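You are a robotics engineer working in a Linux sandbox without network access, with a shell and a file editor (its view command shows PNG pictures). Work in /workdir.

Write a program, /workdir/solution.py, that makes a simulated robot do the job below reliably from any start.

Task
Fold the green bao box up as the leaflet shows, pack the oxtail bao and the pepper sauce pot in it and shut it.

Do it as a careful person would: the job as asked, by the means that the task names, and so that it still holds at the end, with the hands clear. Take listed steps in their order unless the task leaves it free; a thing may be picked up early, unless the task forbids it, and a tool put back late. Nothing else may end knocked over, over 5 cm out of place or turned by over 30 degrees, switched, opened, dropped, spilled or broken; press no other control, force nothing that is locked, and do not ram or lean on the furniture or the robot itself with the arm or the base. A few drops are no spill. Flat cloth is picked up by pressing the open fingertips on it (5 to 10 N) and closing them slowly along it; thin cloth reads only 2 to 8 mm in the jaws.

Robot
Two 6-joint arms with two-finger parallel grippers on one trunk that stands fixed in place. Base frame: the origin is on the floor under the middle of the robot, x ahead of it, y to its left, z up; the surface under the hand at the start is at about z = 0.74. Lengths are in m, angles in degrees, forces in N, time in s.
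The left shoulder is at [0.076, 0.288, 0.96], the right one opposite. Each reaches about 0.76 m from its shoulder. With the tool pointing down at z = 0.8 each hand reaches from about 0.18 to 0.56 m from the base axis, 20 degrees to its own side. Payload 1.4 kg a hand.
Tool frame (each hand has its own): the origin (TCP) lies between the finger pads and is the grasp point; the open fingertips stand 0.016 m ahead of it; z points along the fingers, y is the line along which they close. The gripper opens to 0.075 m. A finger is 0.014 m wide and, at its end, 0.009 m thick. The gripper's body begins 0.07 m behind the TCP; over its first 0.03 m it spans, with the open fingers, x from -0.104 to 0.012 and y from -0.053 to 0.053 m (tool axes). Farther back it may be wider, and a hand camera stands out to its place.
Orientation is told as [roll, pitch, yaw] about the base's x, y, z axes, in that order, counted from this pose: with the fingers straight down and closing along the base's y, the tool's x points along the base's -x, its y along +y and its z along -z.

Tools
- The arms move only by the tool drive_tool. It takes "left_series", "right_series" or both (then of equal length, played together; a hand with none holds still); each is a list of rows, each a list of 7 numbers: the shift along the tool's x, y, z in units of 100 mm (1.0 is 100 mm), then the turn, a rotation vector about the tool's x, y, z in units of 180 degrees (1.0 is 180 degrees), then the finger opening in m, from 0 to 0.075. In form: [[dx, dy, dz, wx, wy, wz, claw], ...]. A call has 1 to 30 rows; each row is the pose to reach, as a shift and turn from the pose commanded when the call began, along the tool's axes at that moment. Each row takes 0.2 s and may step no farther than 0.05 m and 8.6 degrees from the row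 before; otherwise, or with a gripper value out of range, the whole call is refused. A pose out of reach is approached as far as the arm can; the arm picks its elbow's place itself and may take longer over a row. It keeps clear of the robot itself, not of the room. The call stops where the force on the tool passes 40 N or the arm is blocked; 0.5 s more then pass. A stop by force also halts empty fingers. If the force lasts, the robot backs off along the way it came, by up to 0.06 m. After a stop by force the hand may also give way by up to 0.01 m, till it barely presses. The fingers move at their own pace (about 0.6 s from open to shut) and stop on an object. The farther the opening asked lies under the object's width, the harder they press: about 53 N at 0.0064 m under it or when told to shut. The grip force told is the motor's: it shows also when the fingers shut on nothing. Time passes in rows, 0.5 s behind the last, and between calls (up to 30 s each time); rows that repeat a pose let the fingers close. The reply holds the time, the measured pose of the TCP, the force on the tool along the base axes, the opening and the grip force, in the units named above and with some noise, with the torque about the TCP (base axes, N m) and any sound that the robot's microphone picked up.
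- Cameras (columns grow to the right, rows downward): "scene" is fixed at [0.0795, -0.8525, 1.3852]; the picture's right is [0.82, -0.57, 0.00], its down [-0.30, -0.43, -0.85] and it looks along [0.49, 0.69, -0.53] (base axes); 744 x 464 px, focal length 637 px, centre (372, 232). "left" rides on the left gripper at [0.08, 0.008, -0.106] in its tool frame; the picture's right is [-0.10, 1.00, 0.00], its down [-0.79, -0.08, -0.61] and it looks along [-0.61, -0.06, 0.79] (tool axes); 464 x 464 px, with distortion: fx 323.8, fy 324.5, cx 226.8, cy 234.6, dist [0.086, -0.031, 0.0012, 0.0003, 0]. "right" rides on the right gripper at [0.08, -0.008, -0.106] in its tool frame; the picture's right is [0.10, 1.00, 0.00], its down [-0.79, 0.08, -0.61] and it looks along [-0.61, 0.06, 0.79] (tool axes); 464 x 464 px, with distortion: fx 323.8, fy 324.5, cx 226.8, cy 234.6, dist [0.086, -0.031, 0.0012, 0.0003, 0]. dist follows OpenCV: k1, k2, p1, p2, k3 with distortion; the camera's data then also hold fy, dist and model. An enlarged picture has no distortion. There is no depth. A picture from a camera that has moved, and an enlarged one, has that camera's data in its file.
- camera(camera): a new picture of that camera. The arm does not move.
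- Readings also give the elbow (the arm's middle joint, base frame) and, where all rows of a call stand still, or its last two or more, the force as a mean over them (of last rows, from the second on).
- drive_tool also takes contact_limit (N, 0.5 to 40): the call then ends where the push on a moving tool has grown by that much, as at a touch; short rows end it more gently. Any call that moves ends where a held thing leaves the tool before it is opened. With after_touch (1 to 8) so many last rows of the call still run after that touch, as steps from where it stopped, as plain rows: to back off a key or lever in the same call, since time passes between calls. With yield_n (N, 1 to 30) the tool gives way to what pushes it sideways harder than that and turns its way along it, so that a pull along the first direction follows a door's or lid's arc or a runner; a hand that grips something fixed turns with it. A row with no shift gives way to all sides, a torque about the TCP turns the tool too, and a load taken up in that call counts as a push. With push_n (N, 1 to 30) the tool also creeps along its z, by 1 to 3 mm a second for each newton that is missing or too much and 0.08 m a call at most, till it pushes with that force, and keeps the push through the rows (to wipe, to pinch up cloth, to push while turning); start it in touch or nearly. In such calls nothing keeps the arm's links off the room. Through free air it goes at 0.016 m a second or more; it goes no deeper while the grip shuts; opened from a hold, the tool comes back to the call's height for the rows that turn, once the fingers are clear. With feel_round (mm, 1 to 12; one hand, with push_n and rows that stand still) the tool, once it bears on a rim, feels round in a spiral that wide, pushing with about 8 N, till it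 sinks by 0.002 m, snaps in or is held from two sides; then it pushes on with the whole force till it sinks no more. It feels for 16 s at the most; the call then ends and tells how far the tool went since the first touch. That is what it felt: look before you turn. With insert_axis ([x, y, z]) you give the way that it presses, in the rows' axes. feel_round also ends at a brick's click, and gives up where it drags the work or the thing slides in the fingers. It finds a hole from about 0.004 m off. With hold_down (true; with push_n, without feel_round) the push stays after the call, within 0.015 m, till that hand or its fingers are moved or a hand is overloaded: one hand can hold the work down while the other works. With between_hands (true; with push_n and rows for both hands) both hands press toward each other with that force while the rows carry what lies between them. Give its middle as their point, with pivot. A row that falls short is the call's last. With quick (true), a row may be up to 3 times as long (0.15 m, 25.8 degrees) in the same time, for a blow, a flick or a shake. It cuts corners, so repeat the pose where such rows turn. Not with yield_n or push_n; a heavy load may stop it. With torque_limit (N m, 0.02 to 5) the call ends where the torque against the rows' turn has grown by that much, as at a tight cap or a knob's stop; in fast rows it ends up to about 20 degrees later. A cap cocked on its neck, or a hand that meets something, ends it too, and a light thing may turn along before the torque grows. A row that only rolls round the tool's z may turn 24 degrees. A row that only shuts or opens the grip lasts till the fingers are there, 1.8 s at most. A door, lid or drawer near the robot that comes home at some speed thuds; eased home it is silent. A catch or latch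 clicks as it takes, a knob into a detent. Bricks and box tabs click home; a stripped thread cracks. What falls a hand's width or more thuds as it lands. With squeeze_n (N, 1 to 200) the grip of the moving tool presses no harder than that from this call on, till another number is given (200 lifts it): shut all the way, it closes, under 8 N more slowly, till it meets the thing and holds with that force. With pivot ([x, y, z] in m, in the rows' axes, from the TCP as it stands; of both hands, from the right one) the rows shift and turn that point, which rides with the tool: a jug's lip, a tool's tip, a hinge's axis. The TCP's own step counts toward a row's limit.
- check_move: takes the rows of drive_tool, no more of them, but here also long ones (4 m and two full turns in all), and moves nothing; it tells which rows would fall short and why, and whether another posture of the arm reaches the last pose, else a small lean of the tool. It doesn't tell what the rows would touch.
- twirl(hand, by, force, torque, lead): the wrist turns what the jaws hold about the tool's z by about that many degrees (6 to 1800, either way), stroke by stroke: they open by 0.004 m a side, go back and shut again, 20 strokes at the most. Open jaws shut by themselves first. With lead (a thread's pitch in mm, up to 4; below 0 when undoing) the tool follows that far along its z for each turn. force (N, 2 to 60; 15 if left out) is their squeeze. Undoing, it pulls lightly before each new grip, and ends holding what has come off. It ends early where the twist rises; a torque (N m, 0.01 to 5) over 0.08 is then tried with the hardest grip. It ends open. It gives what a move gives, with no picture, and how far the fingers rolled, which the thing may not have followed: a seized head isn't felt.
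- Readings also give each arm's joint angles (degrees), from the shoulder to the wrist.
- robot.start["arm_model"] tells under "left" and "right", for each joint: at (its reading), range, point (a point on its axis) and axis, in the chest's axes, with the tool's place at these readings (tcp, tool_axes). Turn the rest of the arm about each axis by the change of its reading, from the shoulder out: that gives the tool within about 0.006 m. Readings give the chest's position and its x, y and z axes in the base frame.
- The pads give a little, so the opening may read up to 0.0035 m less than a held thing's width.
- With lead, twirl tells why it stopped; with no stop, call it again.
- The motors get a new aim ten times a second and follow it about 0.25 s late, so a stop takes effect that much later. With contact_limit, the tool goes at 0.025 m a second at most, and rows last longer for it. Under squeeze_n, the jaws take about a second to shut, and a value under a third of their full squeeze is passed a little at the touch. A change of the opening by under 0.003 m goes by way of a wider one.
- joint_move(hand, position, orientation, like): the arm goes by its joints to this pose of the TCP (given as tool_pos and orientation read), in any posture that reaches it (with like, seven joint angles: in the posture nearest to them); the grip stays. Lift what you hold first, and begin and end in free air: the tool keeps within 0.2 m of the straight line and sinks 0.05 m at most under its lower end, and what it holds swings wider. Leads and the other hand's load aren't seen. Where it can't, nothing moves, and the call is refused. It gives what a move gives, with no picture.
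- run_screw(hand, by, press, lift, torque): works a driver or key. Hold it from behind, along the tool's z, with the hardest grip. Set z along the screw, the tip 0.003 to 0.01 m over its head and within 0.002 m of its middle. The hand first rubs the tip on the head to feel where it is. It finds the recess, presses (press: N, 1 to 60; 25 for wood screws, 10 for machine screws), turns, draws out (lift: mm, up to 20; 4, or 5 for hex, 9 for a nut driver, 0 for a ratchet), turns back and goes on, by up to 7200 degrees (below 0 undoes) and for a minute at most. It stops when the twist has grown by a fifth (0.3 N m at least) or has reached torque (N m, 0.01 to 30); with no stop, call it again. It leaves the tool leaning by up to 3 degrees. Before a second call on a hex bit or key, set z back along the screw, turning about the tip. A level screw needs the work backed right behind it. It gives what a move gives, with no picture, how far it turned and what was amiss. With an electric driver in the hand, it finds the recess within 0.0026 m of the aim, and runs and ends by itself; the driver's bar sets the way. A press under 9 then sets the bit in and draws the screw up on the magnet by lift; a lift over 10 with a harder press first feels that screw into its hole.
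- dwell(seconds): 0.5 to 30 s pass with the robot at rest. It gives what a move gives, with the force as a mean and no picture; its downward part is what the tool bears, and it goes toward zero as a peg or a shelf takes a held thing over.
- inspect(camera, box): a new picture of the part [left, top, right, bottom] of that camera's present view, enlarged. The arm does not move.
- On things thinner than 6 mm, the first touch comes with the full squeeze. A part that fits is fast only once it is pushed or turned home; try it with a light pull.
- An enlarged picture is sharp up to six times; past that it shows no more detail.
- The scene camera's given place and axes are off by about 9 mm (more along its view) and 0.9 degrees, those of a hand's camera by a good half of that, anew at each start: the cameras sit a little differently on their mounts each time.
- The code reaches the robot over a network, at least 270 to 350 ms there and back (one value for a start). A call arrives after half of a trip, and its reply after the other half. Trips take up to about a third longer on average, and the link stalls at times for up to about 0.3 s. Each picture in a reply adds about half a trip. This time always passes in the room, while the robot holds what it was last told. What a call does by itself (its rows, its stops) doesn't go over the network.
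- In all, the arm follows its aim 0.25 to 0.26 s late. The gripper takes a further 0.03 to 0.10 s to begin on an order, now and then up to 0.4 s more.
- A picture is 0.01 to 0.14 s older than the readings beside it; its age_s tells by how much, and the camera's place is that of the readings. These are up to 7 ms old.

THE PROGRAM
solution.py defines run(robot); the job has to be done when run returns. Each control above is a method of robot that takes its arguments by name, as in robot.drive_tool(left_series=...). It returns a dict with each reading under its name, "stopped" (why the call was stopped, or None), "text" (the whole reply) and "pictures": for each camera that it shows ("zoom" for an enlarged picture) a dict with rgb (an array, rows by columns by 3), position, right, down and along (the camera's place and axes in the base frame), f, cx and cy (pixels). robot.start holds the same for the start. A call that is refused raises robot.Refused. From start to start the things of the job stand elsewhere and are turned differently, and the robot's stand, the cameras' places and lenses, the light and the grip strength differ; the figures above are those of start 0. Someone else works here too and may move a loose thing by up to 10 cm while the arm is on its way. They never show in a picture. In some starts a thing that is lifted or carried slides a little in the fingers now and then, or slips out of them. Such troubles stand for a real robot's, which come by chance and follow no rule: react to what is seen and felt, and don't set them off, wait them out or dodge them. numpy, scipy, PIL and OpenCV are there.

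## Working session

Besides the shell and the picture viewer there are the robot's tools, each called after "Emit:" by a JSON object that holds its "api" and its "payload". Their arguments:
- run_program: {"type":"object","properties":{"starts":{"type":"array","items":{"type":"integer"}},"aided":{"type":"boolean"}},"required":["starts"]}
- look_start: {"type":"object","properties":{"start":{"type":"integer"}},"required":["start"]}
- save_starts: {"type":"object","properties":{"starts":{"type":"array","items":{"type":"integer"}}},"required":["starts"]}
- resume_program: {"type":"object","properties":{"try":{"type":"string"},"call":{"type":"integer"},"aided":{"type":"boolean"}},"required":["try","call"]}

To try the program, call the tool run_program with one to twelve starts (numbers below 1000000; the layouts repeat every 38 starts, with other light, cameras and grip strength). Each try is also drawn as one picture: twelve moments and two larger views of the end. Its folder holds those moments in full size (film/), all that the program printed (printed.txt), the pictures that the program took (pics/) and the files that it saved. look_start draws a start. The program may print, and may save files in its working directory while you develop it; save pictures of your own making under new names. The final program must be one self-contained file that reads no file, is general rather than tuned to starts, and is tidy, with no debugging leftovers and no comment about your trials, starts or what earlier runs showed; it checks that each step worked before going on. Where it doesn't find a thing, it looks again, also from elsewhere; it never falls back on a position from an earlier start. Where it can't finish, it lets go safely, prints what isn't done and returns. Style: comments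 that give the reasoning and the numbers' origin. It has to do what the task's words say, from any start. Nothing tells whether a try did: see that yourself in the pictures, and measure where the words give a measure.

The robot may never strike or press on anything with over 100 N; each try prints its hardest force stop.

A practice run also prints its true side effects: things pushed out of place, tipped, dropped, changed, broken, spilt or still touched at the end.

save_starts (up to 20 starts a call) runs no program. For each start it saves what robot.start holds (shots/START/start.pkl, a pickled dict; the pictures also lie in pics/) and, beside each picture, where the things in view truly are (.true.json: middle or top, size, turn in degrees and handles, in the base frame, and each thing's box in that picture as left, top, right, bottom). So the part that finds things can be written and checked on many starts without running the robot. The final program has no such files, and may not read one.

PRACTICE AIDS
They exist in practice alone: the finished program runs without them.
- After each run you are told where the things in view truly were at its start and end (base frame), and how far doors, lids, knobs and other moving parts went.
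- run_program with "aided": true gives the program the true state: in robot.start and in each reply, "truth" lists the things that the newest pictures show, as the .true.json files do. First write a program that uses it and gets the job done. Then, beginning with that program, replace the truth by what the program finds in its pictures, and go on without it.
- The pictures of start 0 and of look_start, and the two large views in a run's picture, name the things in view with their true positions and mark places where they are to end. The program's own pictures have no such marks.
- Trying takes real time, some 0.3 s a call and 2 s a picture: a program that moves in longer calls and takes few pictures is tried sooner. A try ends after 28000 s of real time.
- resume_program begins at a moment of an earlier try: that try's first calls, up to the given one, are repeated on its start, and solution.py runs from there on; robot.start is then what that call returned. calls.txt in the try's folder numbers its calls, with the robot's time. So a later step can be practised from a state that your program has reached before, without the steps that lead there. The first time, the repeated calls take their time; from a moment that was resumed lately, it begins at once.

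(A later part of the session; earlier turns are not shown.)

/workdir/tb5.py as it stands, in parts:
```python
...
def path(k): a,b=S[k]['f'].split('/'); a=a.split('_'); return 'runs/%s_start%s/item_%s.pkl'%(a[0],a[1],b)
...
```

View /workdir/v/a.png

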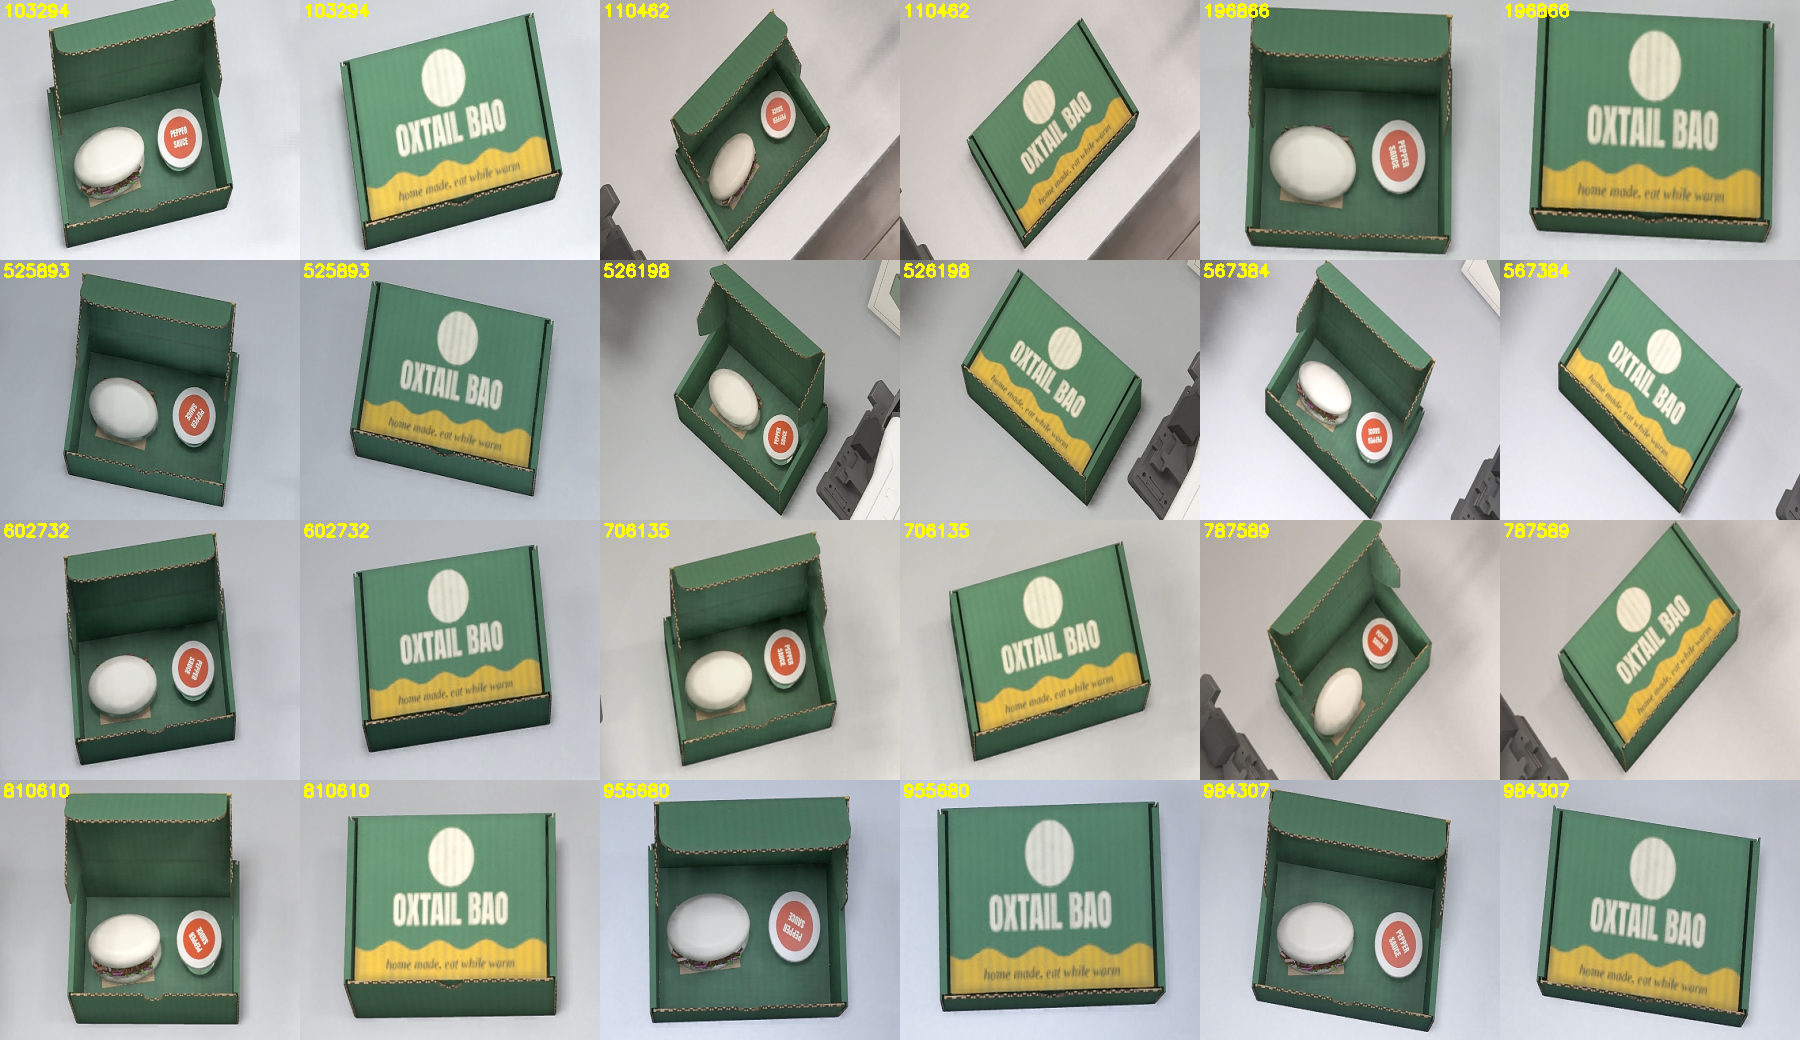

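```bash
cd /workdir && cat > tseq.py <<'E'
import glob,json,os,numpy as np
# low hand-camera pictures taken on their own (not followed by a zoom) are the looks at an item
for d in sorted(glob.glob('runs/097_*')):
    fs=sorted(glob.glob(d+'/pics/*.json')); out=[]
    for f in fs:
        n,c=os.path.basename(f)[:-5].split('_'); n=int(n)
        if n<50: continue
        near=[g for g in fs if g.endswith('zoom.json') and 0<int(os.path.basename(g)[:3])-n<=2]
        if c=='scene': out.append(f'{n}S')
        elif c!='zoom' and not near and (n<150 or n>400): out.append(f'{n}{c[0]}')
    print(d[9:],' '.join(out))
E
python3 tseq.py; python3 - <<'E'
import glob,cv2,numpy as np,os
fs=[f for f in sorted(glob.glob('/workdir/runs/097_start810610/pics/*.png')) if 50<int(os.path.basename(f)[:3])<150 and 'zoom' not in f][:32]
T=[]
for f in fs:
    a=cv2.resize(cv2.imread(f),(220,220),interpolation=cv2.INTER_AREA); cv2.putText(a,os.path.basename(f)[:-4],(3,14),0,0.5,(0,255,255),2); T.append(a)
while len(T)%8: T.append(T[0]*0)
cv2.imwrite('/workdir/v/a.png',np.vstack([np.hstack(T[k:k+8]) for k in range(0,len(T),8)]))
E
```

```text
start103294 53S 57l 60l 64l 75l 78S 81r 85r 88r 99r 119l 121l 123l 126l 128l 130l 133l 135l 137l 141r 143r 145r 148r 440l 443l 446l 456l 464r 467r 470r 480r
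start110462 51S 55l 58l 62l 73l 76S 79r 83r 86r 97r 144l 471l 474l 477l 487l 494r 498r 505r 507S 509r 510S 512r 515r 518r 521r 531r
start196866 51S 55l 58l 62l 73l 76S 79r 83r 86r 97r 99l 136l 483l 486l 489l 500l 507r 510r 513r 523r
start525893 53S 57l 60l 64l 76l 78S 81r 85r 88r 99r 101l 122l 124l 127l 129l 131l 133l 136l 138l 140l 144r 146r 148r 445l 448l 451l 454l 464l 471r 474r 478r 488r 504l
start526198 50r 52r 56S 60l 63l 67l 78l 81S 83r 89r 92r 95r 106r 126l 128l 130l 133l 135l 137l 139l 142l 144l 148r 438l 441l 445l 455l 462r 465r 468r 479r
start567384 50r 52r 56S 60l 63l 67l 78l 81S 84r 88r 91r 102r 104l 133l 135l 137l 139l 142l 144l 146l 148l 444l 447l 450l 461l 478r 481r 484r 495r
start602732 53S 57l 60l 64l 75l 78S 81r 85r 88r 99r 101l 119l 121l 123l 126l 128l 130l 133l 135l 137l 141r 143r 145r 148r 432l 435l 438l 449l 456r 459r 462r 473r
start706135 53S 57l 60l 64l 75l 78S 81r 85r 88r 99r 120l 122l 125l 127l 129l 131l 134l 136l 139l 142r 145r 147r 149r 433l 436l 439l 450l 457r 460r 463r 473r
start787589 50r 52r 56S 60l 63l 67l 78l 81S 84r 92r 95r 106r 126l 128l 130l 133l 135l 137l 140l 142l 144l 148r 449l 452l 455l 466l 473r 476r 479r 489r 491l
start810610 50r 52r 56S 60l 63l 67l 78l 81S 112r 115r 118r 129r 149l 467l 473l 476l 479l 489l 496r 500r 503r 516r 518S 520r 521S 524r 527r 530r 540r
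start955680 54S 58l 61l 65l 76l 79S 82r 86r 89r 100r 120l 122l 124l 127l 129l 131l 134l 136l 138l 142r 144r 146r 149r 442l 445l 448l 458l 465r 468r 471r 482r
start984307 53S 57l 60l 64l 75l 78S 81r 85r 88r 99r 118l 120l 123l 125l 127l 129l 132l 134l 137l 140r 143r 145r 147r 149r 453l 456l 460l 470l 477r 480r 483r 494r
```

View /workdir/v/a.png

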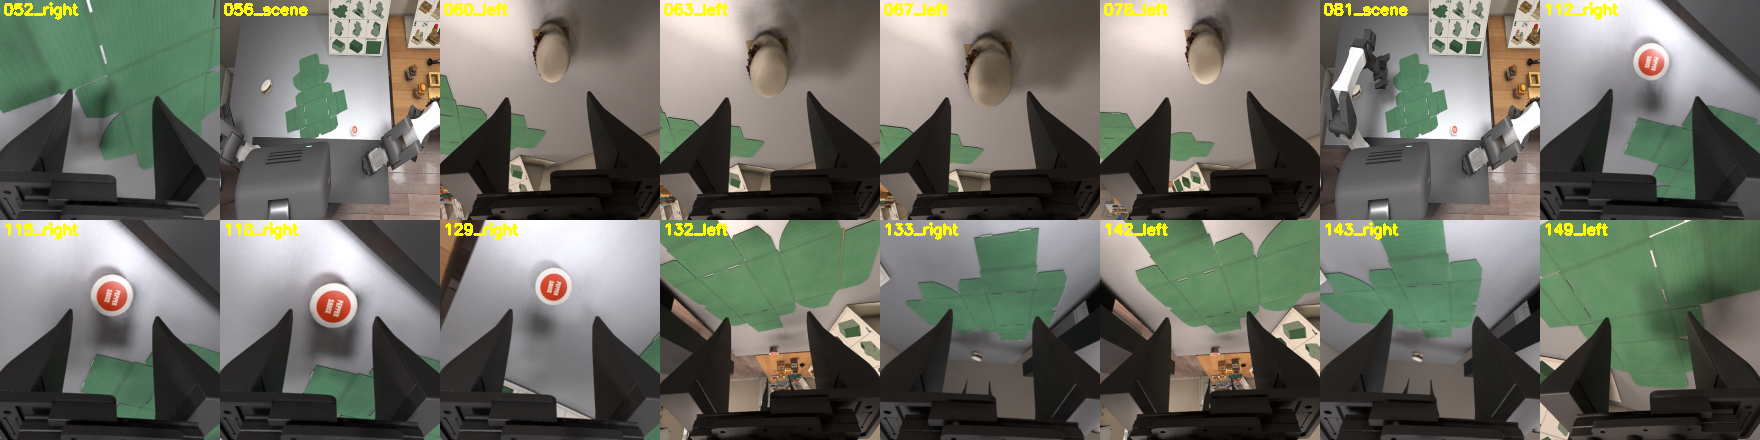

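```bash
cd /workdir && python3 - <<'E'
import glob,cv2,numpy as np,os
rows=[]
for s,a,b in (('110462',494,531),('810610',496,540)):
    fs=[f for f in sorted(glob.glob(f'runs/097_start{s}/pics/*.png')) if a<=int(os.path.basename(f)[:3])<=b and 'left' not in f]
    T=[]
    for f in fs[:14]:
        im=cv2.resize(cv2.imread(f),(260,240),interpolation=cv2.INTER_AREA); cv2.putText(im,s+' '+os.path.basename(f)[:-4],(3,14),0,0.5,(0,255,255),2); T.append(im)
    while len(T)<14: T.append(T[0]*0)
    rows+=[np.hstack(T[:7]),np.hstack(T[7:])]
cv2.imwrite('v/a.png',np.vstack(rows))
E
sed -n 450,490p runs/097_start110462/calls.txt | tr '\n' ';'; echo; sed -n 470,505p runs/097_start810610/calls.txt | tr '\n' ';'
```

```text
450 1036.0 s inspect;451 1043.3 s drive_tool;452 1043.7 s camera;453 1046.5 s drive_tool;454 1046.8 s camera;455 1050.8 s drive_tool;456 1051.2 s camera;457 1051.9 s camera;458 1055.0 s drive_tool;459 1055.4 s camera;460 1056.2 s check_move;461 1060.6 s drive_tool;462 1061.0 s camera;463 1061.7 s check_move;464 1063.6 s drive_tool;465 1064.0 s camera;466 1064.7 s check_move;467 1066.7 s drive_tool;468 1067.1 s camera;469 1069.3 s drive_tool;470 1072.2 s drive_tool;471 1073.5 s drive_tool;472 1077.5 s drive_tool;473 1080.0 s drive_tool;474 1082.7 s drive_tool;475 1084.4 s drive_tool;476 1086.1 s drive_tool;477 1087.6 s drive_tool;478 1088.0 s camera;479 1090.7 s drive_tool;480 1091.1 s camera;481 1091.7 s camera;482 1092.2 s inspect;483 1100.2 s drive_tool;484 1101.9 s drive_tool;485 1103.7 s drive_tool;486 1104.8 s drive_tool;487 1106.3 s drive_tool;488 1109.2 s drive_tool;489 1112.1 s drive_tool;490 1114.7 s drive_tool;
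470 996.8 s drive_tool;471 997.1 s camera;472 997.8 s check_move;473 999.8 s drive_tool;474 1000.1 s camera;475 1000.8 s check_move;476 1002.7 s drive_tool;477 1003.1 s camera;478 1005.2 s drive_tool;479 1008.2 s drive_tool;480 1009.4 s drive_tool;481 1011.2 s drive_tool;482 1013.6 s drive_tool;483 1016.3 s drive_tool;484 1017.9 s drive_tool;485 1019.7 s drive_tool;486 1021.1 s drive_tool;487 1021.5 s camera;488 1024.1 s drive_tool;489 1024.4 s camera;490 1024.9 s camera;491 1025.6 s inspect;492 1031.3 s drive_tool;493 1033.0 s drive_tool;494 1034.6 s drive_tool;495 1035.7 s drive_tool;496 1037.3 s drive_tool;497 1040.0 s drive_tool;498 1042.9 s drive_tool;499 1045.5 s drive_tool;500 1045.8 s camera;501 1046.3 s camera;502 1046.8 s inspect;503 1051.6 s camera;504 1052.2 s camera;505 1052.7 s inspect;
```

View /workdir/v/a.png

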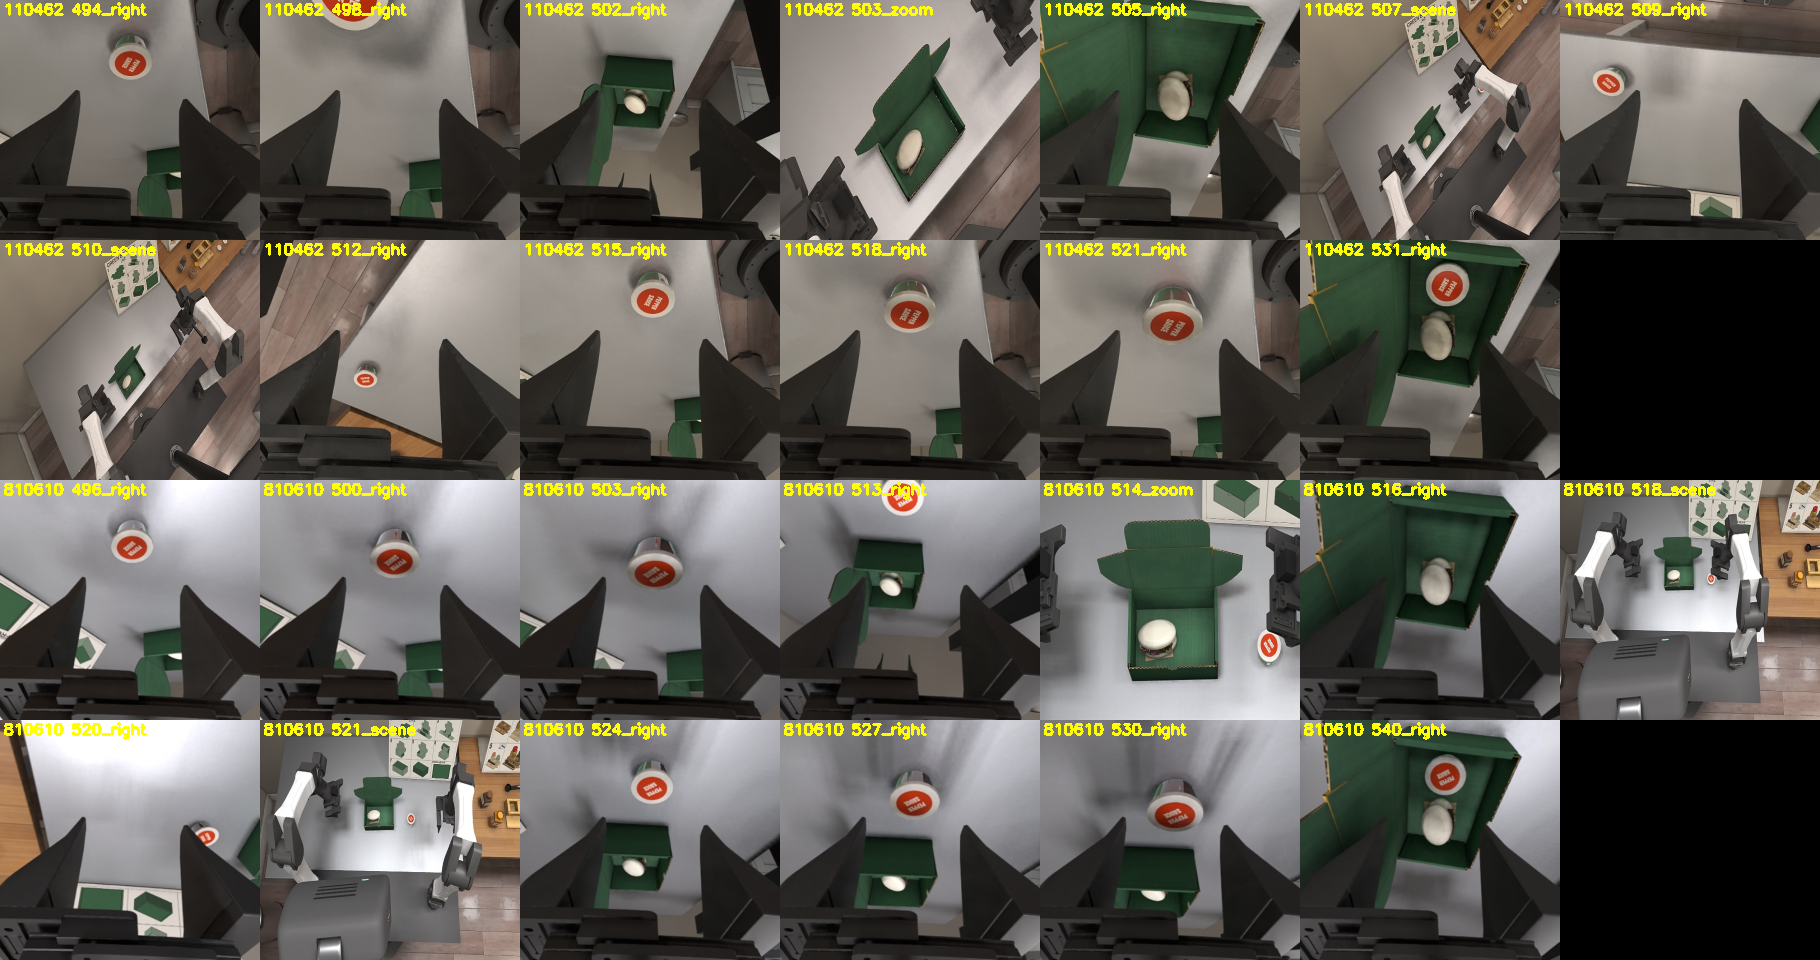

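```bash
cd /workdir; for d in runs/*_start0 runs/09[0-4]_*; do if [ -f $d/printed.txt ] && [ ! -f $d/log.txt ] && grep -q "Stopped:\|folded, packed" $d/printed.txt; then echo $d $(tail -1 $d/printed.txt | cut -c1-110); fi; done; cmp solution.py runs/097_start110462/solution.py && echo "solution.py is the tested file"
```

```text
runs/094_start1003 The box is folded, packed and shut.
runs/094_start2417 The box is folded, packed and shut.
runs/094_start31416 Stopped: the left side wall is not locked. Not done: fold and lock the side walls; pack the bao and the pot; f
runs/094_start32 The box is folded, packed and shut.
runs/094_start33 The box is folded, packed and shut.
runs/094_start34 Stopped: the arms could not be calibrated on the blank. Not done: get ready; fold the back wall up; fold the f
runs/094_start35 The box is folded, packed and shut.
runs/094_start36 Stopped: the box was not recognised. Not done: pack the bao and the pot; fold the lid's wings and tuck; shut t
runs/094_start37 The box is folded, packed and shut.
runs/094_start5150 The box is folded, packed and shut.
runs/094_start7781 The box is folded, packed and shut.
runs/094_start90210 The box is folded, packed and shut.
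solution.py is the tested file
```

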